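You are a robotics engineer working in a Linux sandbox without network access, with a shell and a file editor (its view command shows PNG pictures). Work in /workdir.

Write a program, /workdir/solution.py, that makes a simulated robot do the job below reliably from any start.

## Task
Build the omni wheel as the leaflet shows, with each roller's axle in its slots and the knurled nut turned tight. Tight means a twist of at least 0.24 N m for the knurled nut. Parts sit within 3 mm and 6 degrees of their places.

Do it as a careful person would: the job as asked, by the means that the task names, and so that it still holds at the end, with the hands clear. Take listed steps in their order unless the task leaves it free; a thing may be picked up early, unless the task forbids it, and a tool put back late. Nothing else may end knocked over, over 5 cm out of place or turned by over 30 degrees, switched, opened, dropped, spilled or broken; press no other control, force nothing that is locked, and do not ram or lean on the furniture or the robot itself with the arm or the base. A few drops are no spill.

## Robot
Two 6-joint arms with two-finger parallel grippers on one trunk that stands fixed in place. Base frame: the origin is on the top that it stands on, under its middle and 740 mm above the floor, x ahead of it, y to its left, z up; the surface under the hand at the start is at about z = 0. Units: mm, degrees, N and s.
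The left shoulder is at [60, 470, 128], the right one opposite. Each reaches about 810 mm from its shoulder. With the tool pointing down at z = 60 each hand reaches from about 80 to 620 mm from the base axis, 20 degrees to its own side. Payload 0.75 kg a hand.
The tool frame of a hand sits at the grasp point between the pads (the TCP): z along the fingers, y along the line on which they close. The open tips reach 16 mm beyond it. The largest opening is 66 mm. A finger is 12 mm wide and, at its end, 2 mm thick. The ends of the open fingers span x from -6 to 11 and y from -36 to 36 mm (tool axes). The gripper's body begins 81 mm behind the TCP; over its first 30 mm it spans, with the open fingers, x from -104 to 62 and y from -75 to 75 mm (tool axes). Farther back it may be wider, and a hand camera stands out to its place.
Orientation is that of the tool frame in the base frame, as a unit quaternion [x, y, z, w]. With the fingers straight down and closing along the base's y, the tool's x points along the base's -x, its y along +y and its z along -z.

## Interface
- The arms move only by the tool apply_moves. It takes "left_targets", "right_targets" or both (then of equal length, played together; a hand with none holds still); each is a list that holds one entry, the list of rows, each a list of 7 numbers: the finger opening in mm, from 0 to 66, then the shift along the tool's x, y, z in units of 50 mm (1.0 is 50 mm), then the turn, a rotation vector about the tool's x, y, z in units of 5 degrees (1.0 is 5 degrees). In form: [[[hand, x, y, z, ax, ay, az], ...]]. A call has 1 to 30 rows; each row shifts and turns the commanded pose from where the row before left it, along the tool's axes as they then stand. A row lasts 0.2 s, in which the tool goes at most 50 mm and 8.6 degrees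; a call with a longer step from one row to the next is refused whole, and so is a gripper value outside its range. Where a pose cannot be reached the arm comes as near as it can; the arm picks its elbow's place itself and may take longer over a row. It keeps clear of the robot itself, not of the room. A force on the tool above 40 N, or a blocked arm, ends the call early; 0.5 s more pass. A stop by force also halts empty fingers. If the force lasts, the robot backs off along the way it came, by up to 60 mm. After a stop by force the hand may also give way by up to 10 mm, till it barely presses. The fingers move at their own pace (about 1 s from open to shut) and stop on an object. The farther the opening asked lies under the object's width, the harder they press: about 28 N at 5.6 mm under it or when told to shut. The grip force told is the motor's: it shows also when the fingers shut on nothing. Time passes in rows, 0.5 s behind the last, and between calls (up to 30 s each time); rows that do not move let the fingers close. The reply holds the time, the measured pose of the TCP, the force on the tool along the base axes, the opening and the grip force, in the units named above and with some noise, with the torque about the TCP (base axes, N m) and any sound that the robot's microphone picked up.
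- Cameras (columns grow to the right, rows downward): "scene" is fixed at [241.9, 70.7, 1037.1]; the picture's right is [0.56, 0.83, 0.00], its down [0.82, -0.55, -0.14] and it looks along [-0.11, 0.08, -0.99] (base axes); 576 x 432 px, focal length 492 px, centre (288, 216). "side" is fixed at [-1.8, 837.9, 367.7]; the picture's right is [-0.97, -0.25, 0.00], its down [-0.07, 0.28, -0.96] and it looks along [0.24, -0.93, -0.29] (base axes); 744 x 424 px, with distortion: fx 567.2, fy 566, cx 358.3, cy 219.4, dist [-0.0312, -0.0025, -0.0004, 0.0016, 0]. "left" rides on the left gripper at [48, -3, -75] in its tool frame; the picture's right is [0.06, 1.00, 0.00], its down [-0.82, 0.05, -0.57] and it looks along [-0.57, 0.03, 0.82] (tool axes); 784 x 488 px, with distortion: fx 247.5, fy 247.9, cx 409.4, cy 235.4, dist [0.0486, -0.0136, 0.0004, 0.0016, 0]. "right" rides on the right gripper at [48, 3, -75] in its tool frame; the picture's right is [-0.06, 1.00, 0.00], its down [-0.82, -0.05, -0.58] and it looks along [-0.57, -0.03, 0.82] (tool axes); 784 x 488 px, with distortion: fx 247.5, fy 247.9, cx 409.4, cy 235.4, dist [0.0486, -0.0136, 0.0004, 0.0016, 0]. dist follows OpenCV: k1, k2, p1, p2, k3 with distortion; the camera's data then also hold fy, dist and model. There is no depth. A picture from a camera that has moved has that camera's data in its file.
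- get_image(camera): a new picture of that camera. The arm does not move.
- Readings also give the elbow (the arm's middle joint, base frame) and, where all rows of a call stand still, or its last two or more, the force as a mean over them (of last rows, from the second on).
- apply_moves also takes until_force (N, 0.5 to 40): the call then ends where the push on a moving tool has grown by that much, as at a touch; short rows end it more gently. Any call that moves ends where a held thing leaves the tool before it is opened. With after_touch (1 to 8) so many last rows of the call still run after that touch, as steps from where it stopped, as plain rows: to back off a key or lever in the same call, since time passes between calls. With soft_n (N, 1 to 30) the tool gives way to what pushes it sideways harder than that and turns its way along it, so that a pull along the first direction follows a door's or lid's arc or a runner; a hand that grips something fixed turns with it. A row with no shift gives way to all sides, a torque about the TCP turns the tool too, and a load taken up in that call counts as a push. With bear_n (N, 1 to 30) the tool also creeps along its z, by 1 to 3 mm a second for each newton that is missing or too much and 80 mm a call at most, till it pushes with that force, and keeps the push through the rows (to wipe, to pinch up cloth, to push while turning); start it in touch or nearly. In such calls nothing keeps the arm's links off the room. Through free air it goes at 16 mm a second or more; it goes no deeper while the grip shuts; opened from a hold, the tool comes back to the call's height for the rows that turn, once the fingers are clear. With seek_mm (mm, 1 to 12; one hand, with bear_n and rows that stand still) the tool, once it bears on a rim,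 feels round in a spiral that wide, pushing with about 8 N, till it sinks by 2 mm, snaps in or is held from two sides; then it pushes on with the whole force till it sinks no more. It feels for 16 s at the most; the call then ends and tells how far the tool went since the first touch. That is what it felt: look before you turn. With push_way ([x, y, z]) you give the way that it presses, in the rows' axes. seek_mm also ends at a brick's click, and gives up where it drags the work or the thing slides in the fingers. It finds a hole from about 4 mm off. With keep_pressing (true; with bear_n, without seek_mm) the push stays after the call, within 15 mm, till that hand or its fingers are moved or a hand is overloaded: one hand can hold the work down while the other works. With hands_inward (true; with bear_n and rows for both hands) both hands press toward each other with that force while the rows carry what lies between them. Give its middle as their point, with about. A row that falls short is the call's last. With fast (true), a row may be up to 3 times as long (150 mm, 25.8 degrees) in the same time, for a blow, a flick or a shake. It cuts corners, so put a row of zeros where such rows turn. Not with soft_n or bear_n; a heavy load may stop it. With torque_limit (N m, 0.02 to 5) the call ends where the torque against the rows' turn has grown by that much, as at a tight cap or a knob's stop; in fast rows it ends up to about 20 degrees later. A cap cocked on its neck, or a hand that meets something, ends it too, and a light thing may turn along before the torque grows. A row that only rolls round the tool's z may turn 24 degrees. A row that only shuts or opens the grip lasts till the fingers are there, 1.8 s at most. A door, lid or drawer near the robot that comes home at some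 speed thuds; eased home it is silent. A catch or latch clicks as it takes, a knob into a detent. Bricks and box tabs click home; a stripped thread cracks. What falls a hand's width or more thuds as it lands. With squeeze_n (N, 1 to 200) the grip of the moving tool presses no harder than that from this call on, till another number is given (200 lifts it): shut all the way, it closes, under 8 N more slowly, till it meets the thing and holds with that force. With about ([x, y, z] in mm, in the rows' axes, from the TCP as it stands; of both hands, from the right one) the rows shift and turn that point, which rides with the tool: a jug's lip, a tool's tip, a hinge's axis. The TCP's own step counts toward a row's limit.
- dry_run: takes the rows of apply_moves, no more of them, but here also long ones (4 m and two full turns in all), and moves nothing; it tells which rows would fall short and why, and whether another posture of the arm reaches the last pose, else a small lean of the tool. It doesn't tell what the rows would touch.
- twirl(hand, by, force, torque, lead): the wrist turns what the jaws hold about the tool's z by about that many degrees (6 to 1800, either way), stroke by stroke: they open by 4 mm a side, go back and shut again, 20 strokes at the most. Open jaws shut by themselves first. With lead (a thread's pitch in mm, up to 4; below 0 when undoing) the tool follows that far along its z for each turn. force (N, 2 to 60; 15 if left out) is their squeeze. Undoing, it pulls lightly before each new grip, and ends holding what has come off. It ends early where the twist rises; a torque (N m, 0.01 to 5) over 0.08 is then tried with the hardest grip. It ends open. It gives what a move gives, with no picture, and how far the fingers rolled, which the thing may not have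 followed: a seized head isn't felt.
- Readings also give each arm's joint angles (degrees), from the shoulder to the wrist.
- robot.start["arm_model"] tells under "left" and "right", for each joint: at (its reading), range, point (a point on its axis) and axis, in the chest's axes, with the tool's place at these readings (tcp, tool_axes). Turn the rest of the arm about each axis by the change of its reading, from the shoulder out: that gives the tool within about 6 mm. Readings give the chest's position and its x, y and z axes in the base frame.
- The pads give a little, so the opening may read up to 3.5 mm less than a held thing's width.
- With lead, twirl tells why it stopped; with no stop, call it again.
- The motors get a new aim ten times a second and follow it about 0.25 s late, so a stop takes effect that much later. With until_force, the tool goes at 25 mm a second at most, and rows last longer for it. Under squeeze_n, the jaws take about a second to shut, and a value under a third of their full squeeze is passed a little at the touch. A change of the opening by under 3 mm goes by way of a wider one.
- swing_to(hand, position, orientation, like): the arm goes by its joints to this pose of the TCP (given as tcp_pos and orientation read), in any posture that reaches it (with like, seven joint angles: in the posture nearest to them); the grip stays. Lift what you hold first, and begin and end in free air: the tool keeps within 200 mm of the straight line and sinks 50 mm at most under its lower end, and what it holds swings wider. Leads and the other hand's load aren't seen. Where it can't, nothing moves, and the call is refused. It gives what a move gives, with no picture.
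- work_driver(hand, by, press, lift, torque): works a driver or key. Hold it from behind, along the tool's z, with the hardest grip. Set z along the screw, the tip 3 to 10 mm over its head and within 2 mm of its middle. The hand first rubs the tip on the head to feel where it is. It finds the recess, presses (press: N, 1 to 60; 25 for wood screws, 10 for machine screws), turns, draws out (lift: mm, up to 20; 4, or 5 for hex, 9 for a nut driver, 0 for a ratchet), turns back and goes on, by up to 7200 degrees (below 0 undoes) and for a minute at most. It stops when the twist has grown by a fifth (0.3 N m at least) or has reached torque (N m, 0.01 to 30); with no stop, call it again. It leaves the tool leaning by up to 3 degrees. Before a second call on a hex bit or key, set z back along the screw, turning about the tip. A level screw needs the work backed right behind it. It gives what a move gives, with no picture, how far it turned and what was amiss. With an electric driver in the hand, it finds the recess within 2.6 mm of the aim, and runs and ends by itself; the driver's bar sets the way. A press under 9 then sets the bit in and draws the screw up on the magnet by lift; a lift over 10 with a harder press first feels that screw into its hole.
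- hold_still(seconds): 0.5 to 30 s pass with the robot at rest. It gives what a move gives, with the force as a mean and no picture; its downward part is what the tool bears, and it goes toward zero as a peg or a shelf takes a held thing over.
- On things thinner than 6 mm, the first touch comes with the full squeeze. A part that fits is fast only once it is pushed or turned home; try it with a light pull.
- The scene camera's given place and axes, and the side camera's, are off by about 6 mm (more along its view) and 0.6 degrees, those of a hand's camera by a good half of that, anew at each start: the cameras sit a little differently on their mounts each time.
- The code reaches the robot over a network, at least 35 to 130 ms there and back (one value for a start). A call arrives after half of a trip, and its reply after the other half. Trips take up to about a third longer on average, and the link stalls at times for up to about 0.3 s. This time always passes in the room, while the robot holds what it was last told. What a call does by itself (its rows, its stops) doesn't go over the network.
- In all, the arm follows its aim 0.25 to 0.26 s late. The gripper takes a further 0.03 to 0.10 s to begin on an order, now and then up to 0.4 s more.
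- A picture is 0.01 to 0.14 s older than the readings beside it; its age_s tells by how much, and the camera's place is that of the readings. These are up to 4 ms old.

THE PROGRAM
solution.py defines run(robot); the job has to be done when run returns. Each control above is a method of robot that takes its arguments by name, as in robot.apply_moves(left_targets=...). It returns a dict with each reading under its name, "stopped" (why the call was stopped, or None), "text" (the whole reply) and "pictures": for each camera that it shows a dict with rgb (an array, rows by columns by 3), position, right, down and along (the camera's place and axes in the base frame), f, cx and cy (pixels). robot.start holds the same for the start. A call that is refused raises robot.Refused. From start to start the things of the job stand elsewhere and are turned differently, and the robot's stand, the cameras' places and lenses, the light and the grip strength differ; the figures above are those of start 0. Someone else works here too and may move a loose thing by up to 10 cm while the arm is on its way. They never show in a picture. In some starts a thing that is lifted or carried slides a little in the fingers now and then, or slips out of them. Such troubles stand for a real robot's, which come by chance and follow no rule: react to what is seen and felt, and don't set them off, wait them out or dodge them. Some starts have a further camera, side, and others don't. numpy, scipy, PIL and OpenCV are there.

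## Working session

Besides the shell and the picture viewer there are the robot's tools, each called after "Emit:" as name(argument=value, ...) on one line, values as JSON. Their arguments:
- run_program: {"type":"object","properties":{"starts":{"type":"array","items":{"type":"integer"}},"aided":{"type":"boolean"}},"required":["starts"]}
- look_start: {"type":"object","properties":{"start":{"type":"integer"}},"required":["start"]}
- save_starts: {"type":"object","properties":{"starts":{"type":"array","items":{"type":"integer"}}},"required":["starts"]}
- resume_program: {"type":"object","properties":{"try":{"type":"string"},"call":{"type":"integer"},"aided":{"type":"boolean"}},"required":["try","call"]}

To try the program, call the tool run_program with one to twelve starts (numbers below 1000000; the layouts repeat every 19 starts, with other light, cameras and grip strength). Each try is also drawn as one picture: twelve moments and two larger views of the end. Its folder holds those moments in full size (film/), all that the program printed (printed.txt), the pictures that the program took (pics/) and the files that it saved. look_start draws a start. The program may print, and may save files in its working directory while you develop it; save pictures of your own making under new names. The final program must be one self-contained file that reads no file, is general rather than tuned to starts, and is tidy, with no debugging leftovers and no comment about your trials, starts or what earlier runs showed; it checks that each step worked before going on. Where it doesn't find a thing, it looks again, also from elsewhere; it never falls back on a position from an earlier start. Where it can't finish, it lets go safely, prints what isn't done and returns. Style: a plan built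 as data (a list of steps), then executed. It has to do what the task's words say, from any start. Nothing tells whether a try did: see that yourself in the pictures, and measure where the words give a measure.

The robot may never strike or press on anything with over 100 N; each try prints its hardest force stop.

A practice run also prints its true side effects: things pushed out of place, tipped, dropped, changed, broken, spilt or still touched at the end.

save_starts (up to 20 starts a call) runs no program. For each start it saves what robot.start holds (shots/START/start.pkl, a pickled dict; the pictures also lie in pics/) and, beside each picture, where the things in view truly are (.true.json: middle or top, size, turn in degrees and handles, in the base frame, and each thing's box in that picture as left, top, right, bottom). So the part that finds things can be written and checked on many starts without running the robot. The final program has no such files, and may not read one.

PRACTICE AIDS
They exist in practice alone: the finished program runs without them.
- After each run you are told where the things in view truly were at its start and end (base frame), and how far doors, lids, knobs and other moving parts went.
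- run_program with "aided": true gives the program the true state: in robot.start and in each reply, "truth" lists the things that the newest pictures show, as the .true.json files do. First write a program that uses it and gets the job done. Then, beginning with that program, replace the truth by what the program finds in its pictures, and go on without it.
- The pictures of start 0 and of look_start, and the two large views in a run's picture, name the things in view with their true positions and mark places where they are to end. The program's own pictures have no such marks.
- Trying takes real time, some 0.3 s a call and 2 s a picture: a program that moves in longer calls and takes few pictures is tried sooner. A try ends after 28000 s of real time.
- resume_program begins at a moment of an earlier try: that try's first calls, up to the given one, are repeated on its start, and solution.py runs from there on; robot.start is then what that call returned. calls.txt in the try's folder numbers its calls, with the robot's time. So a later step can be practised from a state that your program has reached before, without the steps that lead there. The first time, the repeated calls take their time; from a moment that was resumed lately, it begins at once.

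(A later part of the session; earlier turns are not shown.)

```bash
cd /workdir && cat src/d_room.py src/e_arm.py
```

```text
# ---------------------------------------------------------------------------- keeping clear

def balls(points, radius):
    """Obstacles are heaps of balls: rows of x, y, z and radius."""
    return np.c_[np.reshape(points, (-1, 3)), np.full(np.size(points) // 3, radius)]


def rod(start, end, radius):
    return balls(np.linspace(start, end, math.ceil(1.5 * norm(np.subtract(end, start)) / radius) + 1), radius)


def drum(middle, radius, top, ball):
    xy = circle(radius - ball, math.ceil(6 * radius / ball)) + middle
    return balls([ring(xy, z) for z in np.arange(top - ball, -ball, -1.3 * ball)], ball)


def slab(corners, top, ball):
    cell = ball / 2
    half = int(np.abs(corners).max() / cell) + 3
    inside = cv2.erode(filled(corners, half, cell), disc(5))[::2, ::2] > 0
    return balls(floor_grid((0, 0), (half + 0.5) * cell, top - ball, cell)[::2, ::2][inside], ball)


def placed(heap, T):
    return np.c_[carry(T, heap[:, :3]), heap[:, 3]]


def arm_base(side):
    x, y, _ = shoulder(side)
    return np.vstack([drum((x, y), 108, 11, 6), drum((x, y), 76, 86, 14), drum((x, y), 54, 184, 16),
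                      placed(slab(oblong(66, 60), 56, 16), shift(x - 132, y))])


ROBOT_BALLS = np.vstack([drum((0, 0), 56, 54, 10), drum((0, 0), 51, 70, 10), drum((0, 0), 39, 108, 12),
                         rod((0, 0, 105), (-96, 0, 400), 24), arm_base("left"), arm_base("right")])
LEAFLET_BALLS = placed(balls([(u, v, -8) for u in np.linspace(-204, 204, 18) for v in np.linspace(5, 292, 13)], 20), SHEET)
HOLDER_BALLS = np.vstack([slab(oblong(64, 66), 5, 4)] + [
    heap for y in (-51, -12.5, 12.5, 51)
    for heap in (rod((-49, y, 14), (49, y, 14), 3.2), balls([(x, y, 18) for x in (-49, -38, -5.5, 5.5, 38, 49)], 3.6))])

# A finger by sections along the tool's z (lowest x, highest x, thickness), and the boxes of the hand's body.
FINGER = {-68: (-36, 26, 44), -36: (-36, 22, 44), -20: (-15, 15.2, 17.3), TIP: (-2, 8, 1.7)}
HAND_BOXES = [((-34, 27), (0, 80), (-100, -66)), ((20, 63), (0, 16), (-88, -62)),
              ((-112, -25), (0, 26), (-138, -86)), ((-37, 37), (0, 37), (-245, -100))]
FAR = 30.0


def clearance(T, opening, obstacles, load=None):
    """Least gap, up to FAR, between obstacles and the hand at the pose T, with the kind of part that it holds."""
    x, y, z = carry(inv(T), obstacles[:, :3]).T
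    near = (z - obstacles[:, 3] < 45 + FAR) & (np.hypot(x, y) - obstacles[:, 3] < 115 + FAR)
    x, y, z, radius = x[near], np.abs(y[near]), z[near], obstacles[near, 3]

    def beyond(values, span):
        return np.maximum(np.maximum(span[0] - values, values - span[1]), 0) ** 2

    low, high, thick = (np.interp(z, list(FINGER), column) for column in zip(*FINGER.values()))
    boxes = HAND_BOXES + [((low, high), (opening / 2, opening / 2 + thick), (min(FINGER), TIP))]
    squares = [beyond(x, box[0]) + beyond(y, box[1]) + beyond(z, box[2]) for box in boxes]
    if load:
        squares.append(beyond(np.hypot(x, y), (0, load.bulk[0])) + beyond(z, (0, load.bulk[1])))
    return float(np.min(np.sqrt(np.min(squares, 0)) - radius, initial=FAR))


def lowest_tip(T, opening):
    return carry(T, [(x, y * (opening / 2 + 1.7), TIP) for x in (-2, 8) for y in (-1, 1)])[:, 2].min()


def leg(side, start, end):
    """Poses, one to a row, between two polar poses; it starts and ends gently."""
    change = np.abs(end - start)
    way = math.hypot(math.radians(change[0]) * max(start[1], end[1]), norm(change[1:3]))
    turn = math.hypot(abs(end[0] - start[0] - end[5] + start[5]), norm(change[3:5]))
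    count = math.ceil(max(way / 42, turn / 7.8, change[0] / 8))
    steps = np.r_[0.4, np.ones(count), 0.6, 0.25]
    return [from_polar(side, start + (end - start) * part) for part in np.cumsum(steps) / steps.sum()]


def route(side, start, goal, gap):
    """Legs from start to goal that keep clear: directly, or else higher up and nearer the shoulder."""
    a, b = to_polar(side, start), to_polar(side, goal)
    wanted = min(14.0, gap(start) - 1.5, gap(goal) - 1.5)

    def via(polar, radius, z):
        return np.r_[polar[0], np.clip(polar[1], 200, radius), z, 0, 0, polar[5]]

    ways = [[a, b]] + [[a, via(a, radius, z), via(b, radius, z), b] for z in (max(a[2], b[2]), max(a[2], b[2], 210))
                       for radius in (440, 330, 220)]
    best = (-np.inf, None)
    for way in ways:
        legs = [leg(side, p, q) for p, q in zip(way, way[1:]) if np.abs(q - p).max() > 0.5]
        least = min((gap(T) if reaches(side, T, -6) else -FAR for poses in legs for T in poses), default=FAR)
        if least >= wanted:
            return legs
        best = max(best, (least, legs), key=lambda entry: entry[0])
    if best[0] < min(wanted, 0) - 2:
        raise Setback("there is no clear way for the %s hand" % side)
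    return best[1]


# ---------------------------------------------------------------------------- the parts and how they can be held

Hold = namedtuple("Hold", "cost tool opening width")
LEANS = {0: 0, 15: 4, -15: 4, 30: 5, -30: 5}
ANY_TURN = dict.fromkeys(range(0, 360, 15), 0)
PLAIN = 3.0
HOVER = 68.0


class Kind:
    """A kind of part.

    rest: height of its origin on the table; bulk: its radius and depth in the hand; floor: how low over its
    origin the fingertips may come; play: how it may move in the fingers, along and about its own axes.
    """

    def __init__(self, name, shape, heap, rest=0.0, bulk=None, floor=0.0, play=None, holds=()):
        self.name, self.shape, self.balls, self.rest, self.bulk = name, shape, heap, rest, bulk
        self.floor, self.play, self.holds = floor, play, sorted(holds, key=lambda hold: hold.cost)


class Part:
    """A thing on the table and where it was last seen."""

    def __init__(self, kind, T):
        self.kind, self.pose = kind, T


def holds(middle, width, turns, openings, depths, places, leans=LEANS):
    """Tool poses in a part's frame; each choice is a table of values and what they cost.

    A hold that costs less than PLAIN is one from which the part can be built in directly.
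    """
    return [Hold(turns[turn] + leans[lean] + openings[opening] + depths[depth] + places[place],
                 pose(rz(turn) @ DOWN @ ry(lean), (0, 0, middle)) @ shift(*place, depth - TIP), opening, width)
            for turn, lean, opening, depth, place in itertools.product(turns, leans, openings, depths, places)]


ROLLER_BALLS = np.vstack([balls([(x, 0, 0) for x in (-4, 0, 4)], 11.5), rod((-20, 0, 0), (20, 0, 0), 2.2),
                          placed(balls([ring(circle(7.2, 12), z) for z in (-12, -8, 8, 12)], 3.2), ALONG_X)])
A_ROLLER = Kind("roller", ROLLER, ROLLER_BALLS, ROLLER_RADIUS, (25, 21), -9.5, (3, 0.5, 3, 0.01, 5, 2),
                holds(0, 23, {0: 0, 180: 0, 15: 2, -15: 2, 165: 2, 195: 2}, {37: 0, 31: 0.6, 27: 1.6}, {8: 0, 4: 1.2},
                      {(-3, 0): 0, (-3, 1): 0.4, (-3, -1): 0.4, (-7.5, 0): 3, (1.5, 0): 3})
                + holds(0, 44, {90: 4, 270: 4}, {56: 0, 50: 1}, {6.5: 0, 4: 1}, {(-3, 0): 0}))
A_LOWER_HUB = Kind("lower hub", with_rollers(LOWER_HUB, range(6)),
                   np.vstack([slab(star(GAP), 15, 3), balls((0, 0, 10), 14), rod((0, 0, 24), (0, 0, 40), 6.5)]),
                   0.0, (64, 42), 24, (3, 3, 2, 3, 3, 6), holds(36, 12, ANY_TURN, {32: 0}, {10: 0}, {(-2.5, 0): 0}, {0: 0}))
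AN_UPPER_HUB = Kind("upper hub", UPPER_HUB, np.vstack([slab(star(GAP), 8.5, 3), slab(circle(BOSS_RADIUS), 19.5, 5)]),
                    0.0, (64, 27), 9.5, (3, 3, 2, 3, 3, 3),
                    holds(14, 44, ANY_TURN, {60: 0}, {3.5: 0, 1.5: 2}, {(-2.5, 0): 0}))
A_NUT = Kind("nut", NUT, drum((0, 0), NUT_RADIUS, NUT_HEIGHT, 6), 0.0, (18, 20), 2, (3, 3, 2, 0.3, 0.3, 0.01),
             holds(7.5, 34, ANY_TURN, {50: 0, 42: 1}, {4.5: 0, 2: 2}, {(-0.5, 0): 0}))
A_HOLDER = Kind("holder", HOLDER, HOLDER_BALLS)


def lying(kind, T, eye):
    """A part's pose as seen from the eye, laid on the table if it is about there."""
    if abs(T[2, 3] - kind.rest) > 3.5 or tilt(T) > 6:
        return T
    return pose(rz(heading(T)), eye + (T[:3, 3] - eye) * (kind.rest - eye[2]) / (T[2, 3] - eye[2]))


# ---------------------------------------------------------------------------- one arm

MOUNT = {"left": from_six([48.0, -3.1, -74.7, -28.1, -26.45, 83.6]),
         "right": from_six([48.0, 2.7, -74.0, -26.85, -28.53, 90.19])}
WIDE = 66.0
FINGERTIP = (8.0, 0.0, TIP)
# Per joint: the lead of the command at which it rests, the play of its friction, its give in degrees per N m.
LEAD_MIDDLE = np.array([0.0, -1.5, 0.0, 0.0, -0.1, 0.0])
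LEAD_PLAY = np.array([0.18, 1.15, 0.3, 0.2, 0.25, 0.2])
GIVE = np.array([0.0, 0.36, 0.22, 0.0, 1.3, 0.0])
RESTING = np.array([0.03, 0.06, 0.05, 0.07, 0.07, 0.15])


class Setback(Exception):
    """A step did not go as meant."""


class Arm:
    """One arm with its hand camera.

    Poses given to it are true ones: the errors of the joints' readings (`offsets`) and of the
    camera's mount are learnt from pictures.  Friction holds each joint until its command leads
    it by some angle, so long moves add these angles and fine ones are corrected as they go.
    """

    def __init__(self, robot, side):
        self.robot, self.side = robot, side
        self.mount, self.mount_known = MOUNT[side], False
        self.offsets = np.zeros(6)
        self.partner = self.load = self.held = None
        self.restart(robot.start)
        self.lost = True
        self.grip = min(self.opening, WIDE)

    def read(self, reply):
        """Takes the readings; the TCP's reading refines the coarser ones of the joints."""
        self.reply = reply
        self.told = pose(Rotation.from_quat(reply[self.side + "_orientation"]).as_matrix(),
                         reply[self.side + "_tcp_pos"])
        q = np.delete(np.array(reply[self.side + "_joint angles"], float), 2)
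        self.q = q + np.linalg.pinv(self.slopes(q)) @ (self.told[:3, 3] - forward(self.side, q)[:3, 3])
        self.opening = reply[self.side + "_opening"]
        self.twist = -reply[self.side + "_ft_torque"][2] * self.told[2, 2]

    def slopes(self, q):
        """How far the TCP goes for a degree of each joint."""
        place = forward(self.side, q)[:3, 3]
        return np.stack([forward(self.side, q + 0.01 * e)[:3, 3] - place for e in np.eye(6)], 1) * 100

    def restart(self, reply):
        """After a stop the robot takes the measured pose as the commanded one."""
        self.read(reply)
        self.command, self.aim, self.lost = self.told, self.q, False

    def resume(self):
        """Commands the pose the arm is in, so that the rows start from a known one again."""
        T, q = self.told, self.q
        try:
            self.read(self.robot.swing_to(hand=self.side, position=T[:3, 3].tolist(),
                                          orientation=Rotation.from_matrix(T[:3, :3]).as_quat().tolist(),
                                          like=list(self.reply[self.side + "_joint angles"])))
        except self.robot.Refused:
            pass
        self.command, self.aim, self.lost = T, q, False

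    @property
    def pose(self):
        return forward(self.side, self.q + self.offsets)

    @property
    def roll(self):
        return to_polar(self.side, self.pose)[5]

    def in_step(self):
        """Whether the arm has followed its command."""
        return not self.lost and (np.abs(self.aim - self.q - LEAD_MIDDLE) - LEAD_PLAY).max() < 1.5

    def grips(self, width):
        return width - 5.5 < self.opening < width + 2.5

    def joints(self, T):
        return inverse(self.side, T) - self.offsets

    def leaning(self, place, lean):
        """Joint angles that put the shut fingers' end at a place, with the hand leaning in the arm's own plane."""
        def angles(x):
            return np.array([x[0], x[1], x[2], 0, 180 - lean - x[1] - x[2], 0])

        return angles(least_squares(lambda x: carry(forward(self.side, angles(x) + self.offsets), FINGERTIP) - place,
                                    (55, 10, 115)).x)

    def look(self):
        data = self.robot.get_image(camera=self.side)["pictures"][self.side]
        picture = Picture(data, self.pose @ self.mount)
        picture.hide(fingers(self.opening), self.pose)
        return picture

    def rows(self, aims):
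        """Rows that lead the commanded pose through these joint angles."""
        rows = []
        for aim in aims:
            start = self.command
            whole = to_six(inv(start) @ forward(self.side, aim))
            parts = max(1, math.ceil(norm(whole[:3]) / 48), math.ceil(norm(whole[3:]) / 8.4))
            for k in range(1, parts + 1):
                T = start @ from_six(whole * k / parts)
                step = to_six(inv(self.command) @ T)
                rows.append([float(self.grip)] + (step[:3] / 50).tolist() + (step[3:] / 5).tolist())
                self.command = T
            self.aim = np.array(aim)
        return rows

    def still(self, count=1):
        return [[float(self.grip)] + [0.0] * 6 for _ in range(count)]

    def play(self, rows, **limits):
        """Sends rows and tells whether they ended at a torque limit; any other stop is a setback."""
        for i in range(0, len(rows), 30):
            self.read(self.robot.apply_moves(**{self.side + "_targets": [rows[i:i + 30]]}, **limits))
            self.lost |= "out of reach" in self.reply["text"]
            if self.reply["stopped"]:
                for arm in (self, self.partner):
                    arm.restart(self.reply)
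                if limits and "torque" in self.reply["stopped"]:
                    return True
                raise Setback(self.reply["stopped"])
        return False

        self.grip = min(opening, WIDE)
        self.play(self.still())

    def let_go(self, wider):
        self.set_grip(self.opening + wider)
        self.load = self.held = None

    def follow(self, path, rest=0):
        """Moves through joint angles, one to a row, leading each joint by its friction."""
        path = np.vstack([self.q, path])
        lead, aims = self.aim - self.q, []
        for i in range(1, len(path)):
            ahead = path[min(i + 2, len(path) - 1)] - path[i - 1]
            resting = np.clip(lead, LEAD_MIDDLE - LEAD_PLAY, LEAD_MIDDLE + LEAD_PLAY)
            wanted = np.where(np.abs(ahead) > RESTING, LEAD_MIDDLE + np.sign(ahead) * LEAD_PLAY, resting)
            if i == 1 and np.abs(wanted - lead).max() > 0.5:
                aims += [path[0] + lead + (wanted - lead) * part for part in (0.6, 0.9)]
            lead = wanted
            aims.append(path[i] + lead)
        self.play(self.rows(aims) + self.still(rest))

    def line(self, target, step):
        """Joint angles along the straight way to a pose."""
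        start = self.pose
        whole = to_six(inv(start) @ target)
        count = max(1, math.ceil(norm(whole[:3]) / step), math.ceil(norm(whole[3:]) / min(step, 8.0)))
        return np.array([self.joints(start @ from_six(whole * k / count)) for k in range(1, count + 1)])

    def glide(self, target, step, rest=0):
        """A straight move."""
        self.follow(self.line(target, step), rest)

    def sweep(self, q):
        """A move by the joints."""
        self.follow(np.linspace(self.q, q, max(9, math.ceil(np.abs(q - self.q).max() / 5)))[1:])

    def creep(self, path):
        """A short move through joint angles that leaves the joints' leads as they are."""
        self.play(self.rows(path + self.aim - self.q))

    def miss(self, target):
        """Where the TCP is in the target's frame."""
        return (inv(target) @ self.pose)[:3, 3]

    def nudge(self, target):
        """Adds to the command most of what is missing to the target, but never draws back."""
        error = to_six(inv(self.pose) @ target)
        error[2] = max(error[2], 0)
        error *= (0.7, 0.7, 1, 0.7, 0.7, 0.7) * (np.abs(error) > (0, 0, 0, 1.2, 1.2, 0.3))
        start, count = self.command, max(1, math.ceil(norm(error) / 2))
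        self.play(self.rows([inverse(self.side, start @ from_six(error * k / count)) for k in range(1, count + 1)]))

    def descend(self, above, heights, gates=(), within=0.7):
        """Nudges down through the poses above(height), trying harder to hit those at the gates.

        Tells whether the hand got down to the last, or something is in its way.
        """
        lag = 0.0
        for height in heights:
            for _ in range(3):
                self.nudge(above(height))
                x, y, z = self.miss(above(height))
                lag = max(lag - z - 1, 0)
                if lag > 14:
                    return False
                if not (height in gates and math.hypot(x, y) > within and z < 2 or height == heights[-1] and z < -1.2):
                    break
        return z > -2

    def back_off(self, slowly, then):
        """Draws the hand back along its fingers, first slowly."""
        start = self.pose
        self.glide(start @ shift(z=-slowly), 4)
        if not self.load:
            self.grip = WIDE
        self.glide(start @ shift(z=-slowly - then), 15, rest=1)

    def press(self, force):
        """Pushes down with so many newtons through the joints' give; with none, the arm just bears itself."""
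        give = -force * GIVE * np.degrees(self.slopes(self.q)[2]) / 1000
        aim = self.q + LEAD_MIDDLE + give + np.clip(5 * give, -LEAD_PLAY, LEAD_PLAY)
        self.play(self.rows(np.linspace(self.aim, aim, 4)[1:]))

    def turn(self, by, step=24.0, rest=0, **limits):
        """Rolls the hand about its fingers, clockwise as seen from behind."""
        count = max(1, math.ceil(abs(by) / step))
        self.command = self.command @ pose(rz(by))
        self.aim = self.aim + [0, 0, 0, 0, 0, SIGN[self.side] * by]
        return self.play([[float(self.grip), 0, 0, 0, 0, 0, by / count / 5]] * count + self.still(rest), **limits)

    def calibrate_mount(self):
        """Finds how the camera sits from the open fingers' ends."""
        picture, tool, shape = self.look(), self.pose, fingers(self.opening)
        picture.hidden[:] = 0
        picture.hide(Shape("black", shape.others), tool, 12)
        others = [tool @ pose(None, self.mount[:3, :3] @ (x, y, z)) for z in np.arange(-12, 12.1, 3)
                  for x in np.arange(-9, 9.1, 1) for y in np.arange(-9, 9.1, 1)]
        guess = best_guess(picture, shape, tool, others)
        fit = fit_shape(picture, shape, guess, (4, 4, 5, 0.3, 0.3, 0.3), (6, 4, 3, 2), tool)
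        if fit.good(90, 0.7):
            self.mount, self.mount_known = inv(fit.pose) @ picture.camera, True


def calibrate_joints(arms, views):
    """Finds the joints' offsets from views (arm, readings, pose in the tool's frame) of one hub lying still.

    Returns the hub's pose; raises a setback where the views do not agree.
    """
    arm, q, seen = views[0]
    first = flat(forward(arm.side, q + arm.offsets) @ seen)

    def split(x):
        return dict(zip(arms, x[:12].reshape(2, 6))), first @ from_six([x[12], x[13], 0, 0, 0, x[14]])

    def misses(x):
        offsets, hub = split(x)
        rows = np.array([to_six(inv(hub) @ like(forward(arm.side, q + offsets[arm]) @ seen, hub))
                         for arm, q, seen in views])
        return np.r_[(rows / (0.3, 0.3, 0.25, 0.6, 0.6, 0.15)).ravel(), x[:12] / np.tile((1, 0.7, 0.8, 3, 2, 3.5), 2)]

    solved = least_squares(misses, np.r_[arms[0].offsets, arms[1].offsets, 0, 0, 0])
    if np.abs(solved.fun).max() > 6:
        raise Setback("the views of the lower hub do not agree")
    offsets, hub = split(solved.x)
    for arm in arms:
        arm.offsets = offsets[arm]
    return hub


def like(hub, other):
    """A hub's pose, turned by whole sixths to lie nearest the other."""
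    return max((hub @ pose(rz(60 * k)) for k in range(6)), key=lambda T: T[:3, 0] @ other[:3, 0])
```

```bash
cd /workdir && cat src/f_bench.py
```

```text
# ---------------------------------------------------------------------------- the bench

PARKED = (0.0, 210.0, 250.0, 0.0, 0.0, 0.0)


class Bench:
    """What lies where on the table, and how the arms get about, pick up and put down in it."""

    def __init__(self, robot):
        self.robot = robot
        self.arms = left, right = Arm(robot, "left"), Arm(robot, "right")
        left.partner, right.partner = right, left
        self.leaflet, self.bin, self.scene_error = None, [], np.zeros(3)
        self.parts, self.empty_places, self.failed_holds = [], [], []
        self.seated, self.covered, self.nut_height = set(), False, None
        self.inspected = False

    # ------------------------------------------------------------------------ what is where

    def known(self, kind):
        return [part for part in self.parts if part.kind is kind]

    @property
    def hub(self):
        """The lower hub's pose."""
        return next((part.pose for part in self.known(A_LOWER_HUB)), None)

    @hub.setter
    def hub(self, T):
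        part = Part(A_LOWER_HUB, flat(T if self.hub is None else like(T, self.hub)))
        self.parts = [other for other in self.parts if other.kind is not A_LOWER_HUB] + [part]

    def fixtures(self):
        leaflet = [] if self.leaflet is None else [placed(LEAFLET_BALLS, self.leaflet)]
        return np.vstack([ROBOT_BALLS, *leaflet, *(rod((x, y, 15), (x, y, 115), 18) for x, y in self.bin)])

    def obstacles(self, *but):
        """All that stands on the table, but for these parts and kinds of parts."""
        parts = [part for part in self.parts if part not in but and part.kind not in but]
        if any(part.kind is A_LOWER_HUB for part in parts):
            parts += [Part(A_ROLLER, self.hub @ slot(k)) for k in self.seated]
            parts += [Part(AN_UPPER_HUB, self.hub @ shift(z=UPPER_SEAT))] if self.covered else []
            parts += [Part(A_NUT, self.hub @ shift(z=self.nut_height))] if self.nut_height else []
        return np.vstack([self.fixtures()] + [placed(part.kind.balls, part.pose) for part in parts])

    def nearest(self, T):
        return min(self.arms, key=lambda arm: to_polar(arm.side, T)[1])

    # ------------------------------------------------------------------------ looking

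    def notice(self, picture, middle, reach):
        """Brings the parts within reach of middle up to date; returns those that the picture shows."""
        if self.leaflet is not None:
            picture.hide(LEAFLET, self.leaflet, 2)
        where = picture, middle, reach
        hub = None if self.covered else find_hub(picture, A_LOWER_HUB.shape, middle, reach)
        if not hub and len(self.seated) == 6 and not self.inspected:
            hub = find_hub(picture, WHEEL, middle, reach, UPPER_SEAT)
        if hub:
            moved = self.inspected and apart(hub.pose, self.hub) > 10
            self.hub = hub.pose
            if moved:
                raise Setback("the lower hub is not where it was")
        fits = [(A_HOLDER, find_holder(*where))]
        if not self.covered:
            fits.append((AN_UPPER_HUB, find_hub(picture, UPPER_HUB, middle, reach)
                         or find_hub(picture, UPPER_HUB, middle, reach, UPPER_SEAT)))
            fits += [(A_ROLLER, fit) for fit in find_rollers(*where) if self.may_be_loose_roller(picture, fit)]
        if not self.nut_height:
            fits.append((A_NUT, find_nut(*where) or find_nut(*where, AXLE_HEIGHT + ROLLER_RADIUS)))
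        seen = [Part(kind, lying(kind, fit.pose, picture.camera[:3, 3])) for kind, fit in fits if fit]

        def outdated(part):
            if part.kind is not A_ROLLER:
                return any(new.kind is part.kind for new in seen)
            in_view = picture.at(carry(part.pose, floor_grid((0, 0), 20, 0, 10)), "light")[0].all()
            return (in_view and norm(part.pose[:2, 3] - middle) < reach
                    or any(new.kind is A_ROLLER and apart(new.pose, part.pose) < 18 for new in seen))

        self.parts = seen + [part for part in self.parts if not outdated(part)]
        return seen + (self.known(A_LOWER_HUB) if hub else [])

    def may_be_loose_roller(self, picture, fit):
        """Sorts out the rollers in their slots, and dark patches on the robot or beyond the arms' reach."""
        place, fixtures = fit.pose[:3, 3], self.fixtures()
        from_afar = norm(place - picture.camera[:3, 3]) > 250
        if from_afar and (fit.share < 0.72 or any(apart(fit.pose, T) < 20 for T in self.empty_places)):
            return False
        if self.hub is not None and any(apart(fit.pose, self.hub @ slot(k)) < 16 for k in self.seated):
            return False
        return (place[0] > -160 and 110 < to_polar(self.nearest(fit.pose).side, fit.pose)[1] < 660
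                and (np.linalg.norm(fixtures[:, :3] - place, axis=1) - fixtures[:, 3]).min() > 0)

    def overlook(self):
        """Parks both arms and takes in the whole table with the scene camera."""
        for arm in self.arms:
            self.park(arm)
        picture = Picture(self.robot.get_image(camera="scene")["pictures"]["scene"])
        picture.camera = shift(*self.scene_error) @ picture.camera
        leaflet = find_leaflet(picture)
        self.leaflet = self.leaflet if leaflet is None else leaflet
        self.bin = find_bin(picture) or find_bin(self.arms[0].look())
        self.parts = self.known(A_LOWER_HUB) + self.known(A_HOLDER)
        return self.notice(picture, TABLE_MIDDLE, TABLE_REACH)

    def search(self, kind):
        """Looks for a part: with the scene camera, then with the hands' cameras from all over the table."""
        seen = self.overlook()
        for radius, arm, swing in itertools.product((220, 400), self.arms, (15, 50, 80, 110)):
            if any(part.kind is kind for part in seen) and (self.leaflet is not None or radius > 220):
                return
            T = from_polar(arm.side, (SIGN[arm.side] * swing, radius, 230, 0, 0, 0))
            if clearance(T, WIDE, self.obstacles()) >= 25:
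                self.travel(arm, T)
                picture = arm.look()
                if self.leaflet is None:
                    self.leaflet = find_leaflet(picture)
                seen += self.notice(picture, carry(T, (-50, 0, 0))[:2], 190)
        if not any(part.kind is kind for part in seen):
            self.empty_places = []
            raise Setback("no %s is to be seen" % kind.name)

    def viewpoint(self, arm, T, roll, height, ahead=0.0, aside=0.0, room=15.0):
        """A pose from which the hand's camera looks at T: as asked, else nearer the shoulder or higher."""
        swing, radius = to_polar(arm.side, T)[:2]
        obstacles = self.obstacles()
        for lift, pull in sorted(itertools.product((0, 35, 70), range(0, 260, 20)), key=sum):
            view = from_polar(arm.side, (swing, radius - pull, height + lift, 0, 0, roll)) @ shift(ahead, aside)
            if reaches(arm.side, view, 3) and clearance(view, WIDE, obstacles, arm.load) >= room:
                return view
        raise Setback("the %s hand cannot get a view" % arm.side)

    def see_load(self, arm, picture):
        """Finds where the part sits in the fingers, as it may have slid, and hides it from further fits."""
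        best = Fit(None)
        turns = [ry(0), ry(12), ry(-12), rz(12), rz(-12)]
        for (x, z), turn in itertools.product(((0, 0), (0, 4), (4, 2), (-4, 2)), turns):
            guess = arm.pose @ pose(turn, (x, 0, z)) @ arm.held
            best = max(best, fit_shape(picture, arm.load.shape, guess, arm.load.play, (8, 5, 3, 2)), key=lambda f: f.count)
            if best.good(30, 0.85):
                break
        if not best.good(25, 0.55):
            raise Setback("the %s is not to be seen in the fingers" % arm.load.name)
        arm.held = inv(arm.pose) @ best.pose
        picture.hide(arm.load.shape, best.pose, 2)

    # ------------------------------------------------------------------------ moving

    def move(self, arm, goal):
        """Takes the hand to a pose by a clear way."""
        obstacles = self.obstacles()
        for _ in range(3):
            if not arm.in_step():
                arm.resume()
            legs = route(arm.side, arm.pose, goal, lambda T: clearance(T, arm.grip, obstacles, arm.load))
            arm.follow([arm.joints(T) for poses in legs for T in poses] or [arm.q], rest=1)
            if arm.in_step():
                return
        raise Setback("the %s arm does not follow" % arm.side)

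    def travel(self, arm, goal):
        """Moves one hand once the other is out of the way."""
        self.park(arm.partner)
        self.move(arm, goal)

    def is_parked(self, arm):
        return norm(arm.pose[:3, 3] - from_polar(arm.side, PARKED)[:3, 3]) < 30

    def park(self, arm):
        """As long as the leaflet's place is unknown, the hand is first drawn in."""
        if self.is_parked(arm):
            return
        if self.leaflet is None:
            self.move(arm, from_polar(arm.side, (to_polar(arm.side, arm.pose)[0], *PARKED[1:5], arm.roll)))
        self.move(arm, from_polar(arm.side, PARKED))

    # ------------------------------------------------------------------------ picking up and putting down

    def best_hold(self, arm, part, obstacles, limit=np.inf):
        """The cheapest hold on a part, as a pose in the room, that the arm reaches with room for the hand."""
        obstacles = obstacles[np.linalg.norm(obstacles[:, :2] - part.pose[:2, 3], axis=1) < 300]
        best = None
        for hold in part.kind.holds:
            if hold.cost >= limit:
                break
            tool = part.pose @ hold.tool
            hover = tool @ shift(z=-HOVER)
            if not (reaches(arm.side, hover) and reaches(arm.side, tool)
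                    and lowest_tip(tool, hold.opening) >= part.pose[2, 3] + part.kind.floor):
                continue
            gap = min(clearance(hover, WIDE, obstacles),
                      *(clearance(tool @ shift(z=-back), hold.opening, obstacles) for back in (0, 8, 20, 40)))
            cost = (hold.cost + 1.5 * max(0.0, 4 - gap) + abs(inverse(arm.side, tool)[5]) / 400
                    + 3 * sum(apart(tool, T) < 5 and turn_between(tool, T) < 8 for T in self.failed_holds))
            if gap > -2.5 and cost < limit:
                best, limit = hold._replace(cost=cost, tool=tool), cost
        return best

    def likely_hold(self, arm, part):
        """A hold for a part whose neighbours may only be roughly known."""
        hold = self.best_hold(arm, part, self.obstacles(part))
        if hold:
            return hold
        hold = self.best_hold(arm, part, self.fixtures())
        return hold and hold._replace(cost=hold.cost + 20)

    def approach(self, arm, part):
        """Hovers over a part and sees it and its neighbours afresh; returns it with the hold to take."""
        hold = self.likely_hold(arm, part)
        for _ in range(3):
            if not hold:
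                break
            hover, expected = hold.tool @ shift(z=-HOVER), part
            arm.grip = WIDE
            self.travel(arm, hover)
            seen = self.notice(arm.look(), expected.pose[:2, 3], 120)
            part = min((new for new in seen if new.kind is expected.kind), default=None,
                       key=lambda new: apart(new.pose, expected.pose))
            if not part or apart(part.pose, expected.pose) > 30:
                self.empty_places.append(expected.pose)
                raise Setback("the %s is not where it was" % expected.kind.name)
            part.pose = max((part.pose @ pose(rz(turn)) for turn in (0, 180)), key=lambda T: T[:3, 0] @ expected.pose[:3, 0])
            hold = self.best_hold(arm, part, self.obstacles(part))
            if hold and apart(hold.tool @ shift(z=-HOVER), hover) < 12 and turn_between(hold.tool, hover) < 12:
                return part, hold
        if not hold:
            raise Setback("the %s hand has no room to grip the %s" % (arm.side, part.kind.name))
        self.travel(arm, hold.tool @ shift(z=-HOVER))
        return part, hold

    def take(self, arm, part, lift=HOVER):
        """Picks up a part and sees how it sits in the fingers."""
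        part, hold = self.approach(arm, part)
        arm.grip = hold.opening
        arm.glide(hold.tool @ shift(z=-32), 10)
        self.failed_holds.append(hold.tool)
        if not arm.descend(lambda height: hold.tool @ shift(z=-height), (25, 14, 6, 0), (25,), 1.0):
            raise Setback("the fingers do not get down to the %s" % part.kind.name)
        arm.set_grip(hold.width - 7.5)
        if not arm.grips(hold.width):
            raise Setback("the fingers did not close on the %s" % part.kind.name)
        arm.load, arm.held = part.kind, squared(inv(arm.pose) @ part.pose, part.kind)
        self.parts.remove(part)
        arm.back_off(min(lift, 25), max(lift - 25, 1))
        if not arm.grips(hold.width):
            raise Setback("the %s has slipped out" % arm.load.name)
        self.see_load(arm, arm.look())
        self.failed_holds.pop()

    def put_down(self, arm, T, lift=HOVER):
        """Lays the part in the hand on the table at the pose T."""
        def above(height):
            return shift(z=height) @ T @ inv(arm.held)

        self.travel(arm, above(lift))
        self.see_load_if_visible(arm)
        arm.glide(above(16), 8)
        arm.descend(above, (9, 4, 0))
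        part = Part(arm.load, T)
        arm.let_go(12)
        self.parts.append(part)
        arm.back_off(25, HOVER - 25)
        return part

    def see_load_if_visible(self, arm):
        with suppress(Setback):
            self.see_load(arm, arm.look())

    def lay_aside(self, arm, takers, *reserved):
        """Lays the part in the hand on a free spot where one of these arms gets a plain hold on it."""
        kind, obstacles = arm.load, np.vstack([self.obstacles(), *reserved])
        low = obstacles[obstacles[:, 2] - obstacles[:, 3] < 50]
        spots = [spot for spot in floor_grid(TABLE_MIDDLE, 320, kind.rest, 20).reshape(-1, 3) if 80 < spot[0] < 450
                 and any(norm(spot[:2] - shoulder(taker.side)[:2]) < 530 for taker in takers)]
        for spot in sorted(spots, key=lambda spot: norm(spot[:2] - arm.pose[:2, 3])):
            if (np.linalg.norm(low[:, :2] - spot[:2], axis=1) - low[:, 3]).min() < kind.bulk[0] + 25:
                continue
            for turn in sorted(range(-150, 181, 30), key=abs):
                T = pose(rz(heading(arm.pose @ arm.held) + turn), spot)
                way = [shift(z=height) @ T @ inv(arm.held) for height in (0, HOVER)]
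                if (all(reaches(arm.side, tool, 3) and clearance(tool, WIDE, obstacles) > 10 for tool in way)
                        and any(self.best_hold(taker, Part(kind, T), obstacles, 1.0) for taker in takers)):
                    return self.put_down(arm, T)
        raise Setback("there is no free spot for the %s" % kind.name)

    def fetch(self, kind, fitters):
        """Gets a part of this kind into the hand of one of these arms, by way of the table if need be.

        Parts that lie in the way at the hub come first, then those that only one arm can take.
        """
        if not self.known(kind):
            self.search(kind)
        choices = []
        for part in self.known(kind):
            costs = {arm: hold.cost for arm in self.arms for hold in [self.likely_hold(arm, part)] if hold}
            plain = [arm for arm, cost in costs.items() if cost < PLAIN]
            choices += [((apart(part.pose, self.hub) > 100, not (arm in plain and arm in fitters), len(plain),
                          round(cost / PLAIN) - (arm in fitters), self.is_parked(arm), apart(part.pose, self.hub)), arm, part)
                        for arm, cost in costs.items()]
        if not choices or not fitters:
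            self.empty_places += [part.pose for part in self.known(kind)]
            raise Setback("no %s is within reach" % kind.name)
        _, arm, part = min(choices, key=lambda choice: choice[0])
        self.take(arm, part)
        if arm not in fitters:
            part = self.lay_aside(arm, fitters)
            arm = arm.partner
            self.take(arm, part)
        return arm


def squared(held, kind):
    """How closing fingers set a part that lay so in the tool's frame: in their middle, a roller square to them."""
    if kind is A_ROLLER:
        held = pose(rz(-wrap(heading(held), 90)) @ held[:3, :3], held[:3, 3])
    return shift(y=-held[1, 3]) @ held
```

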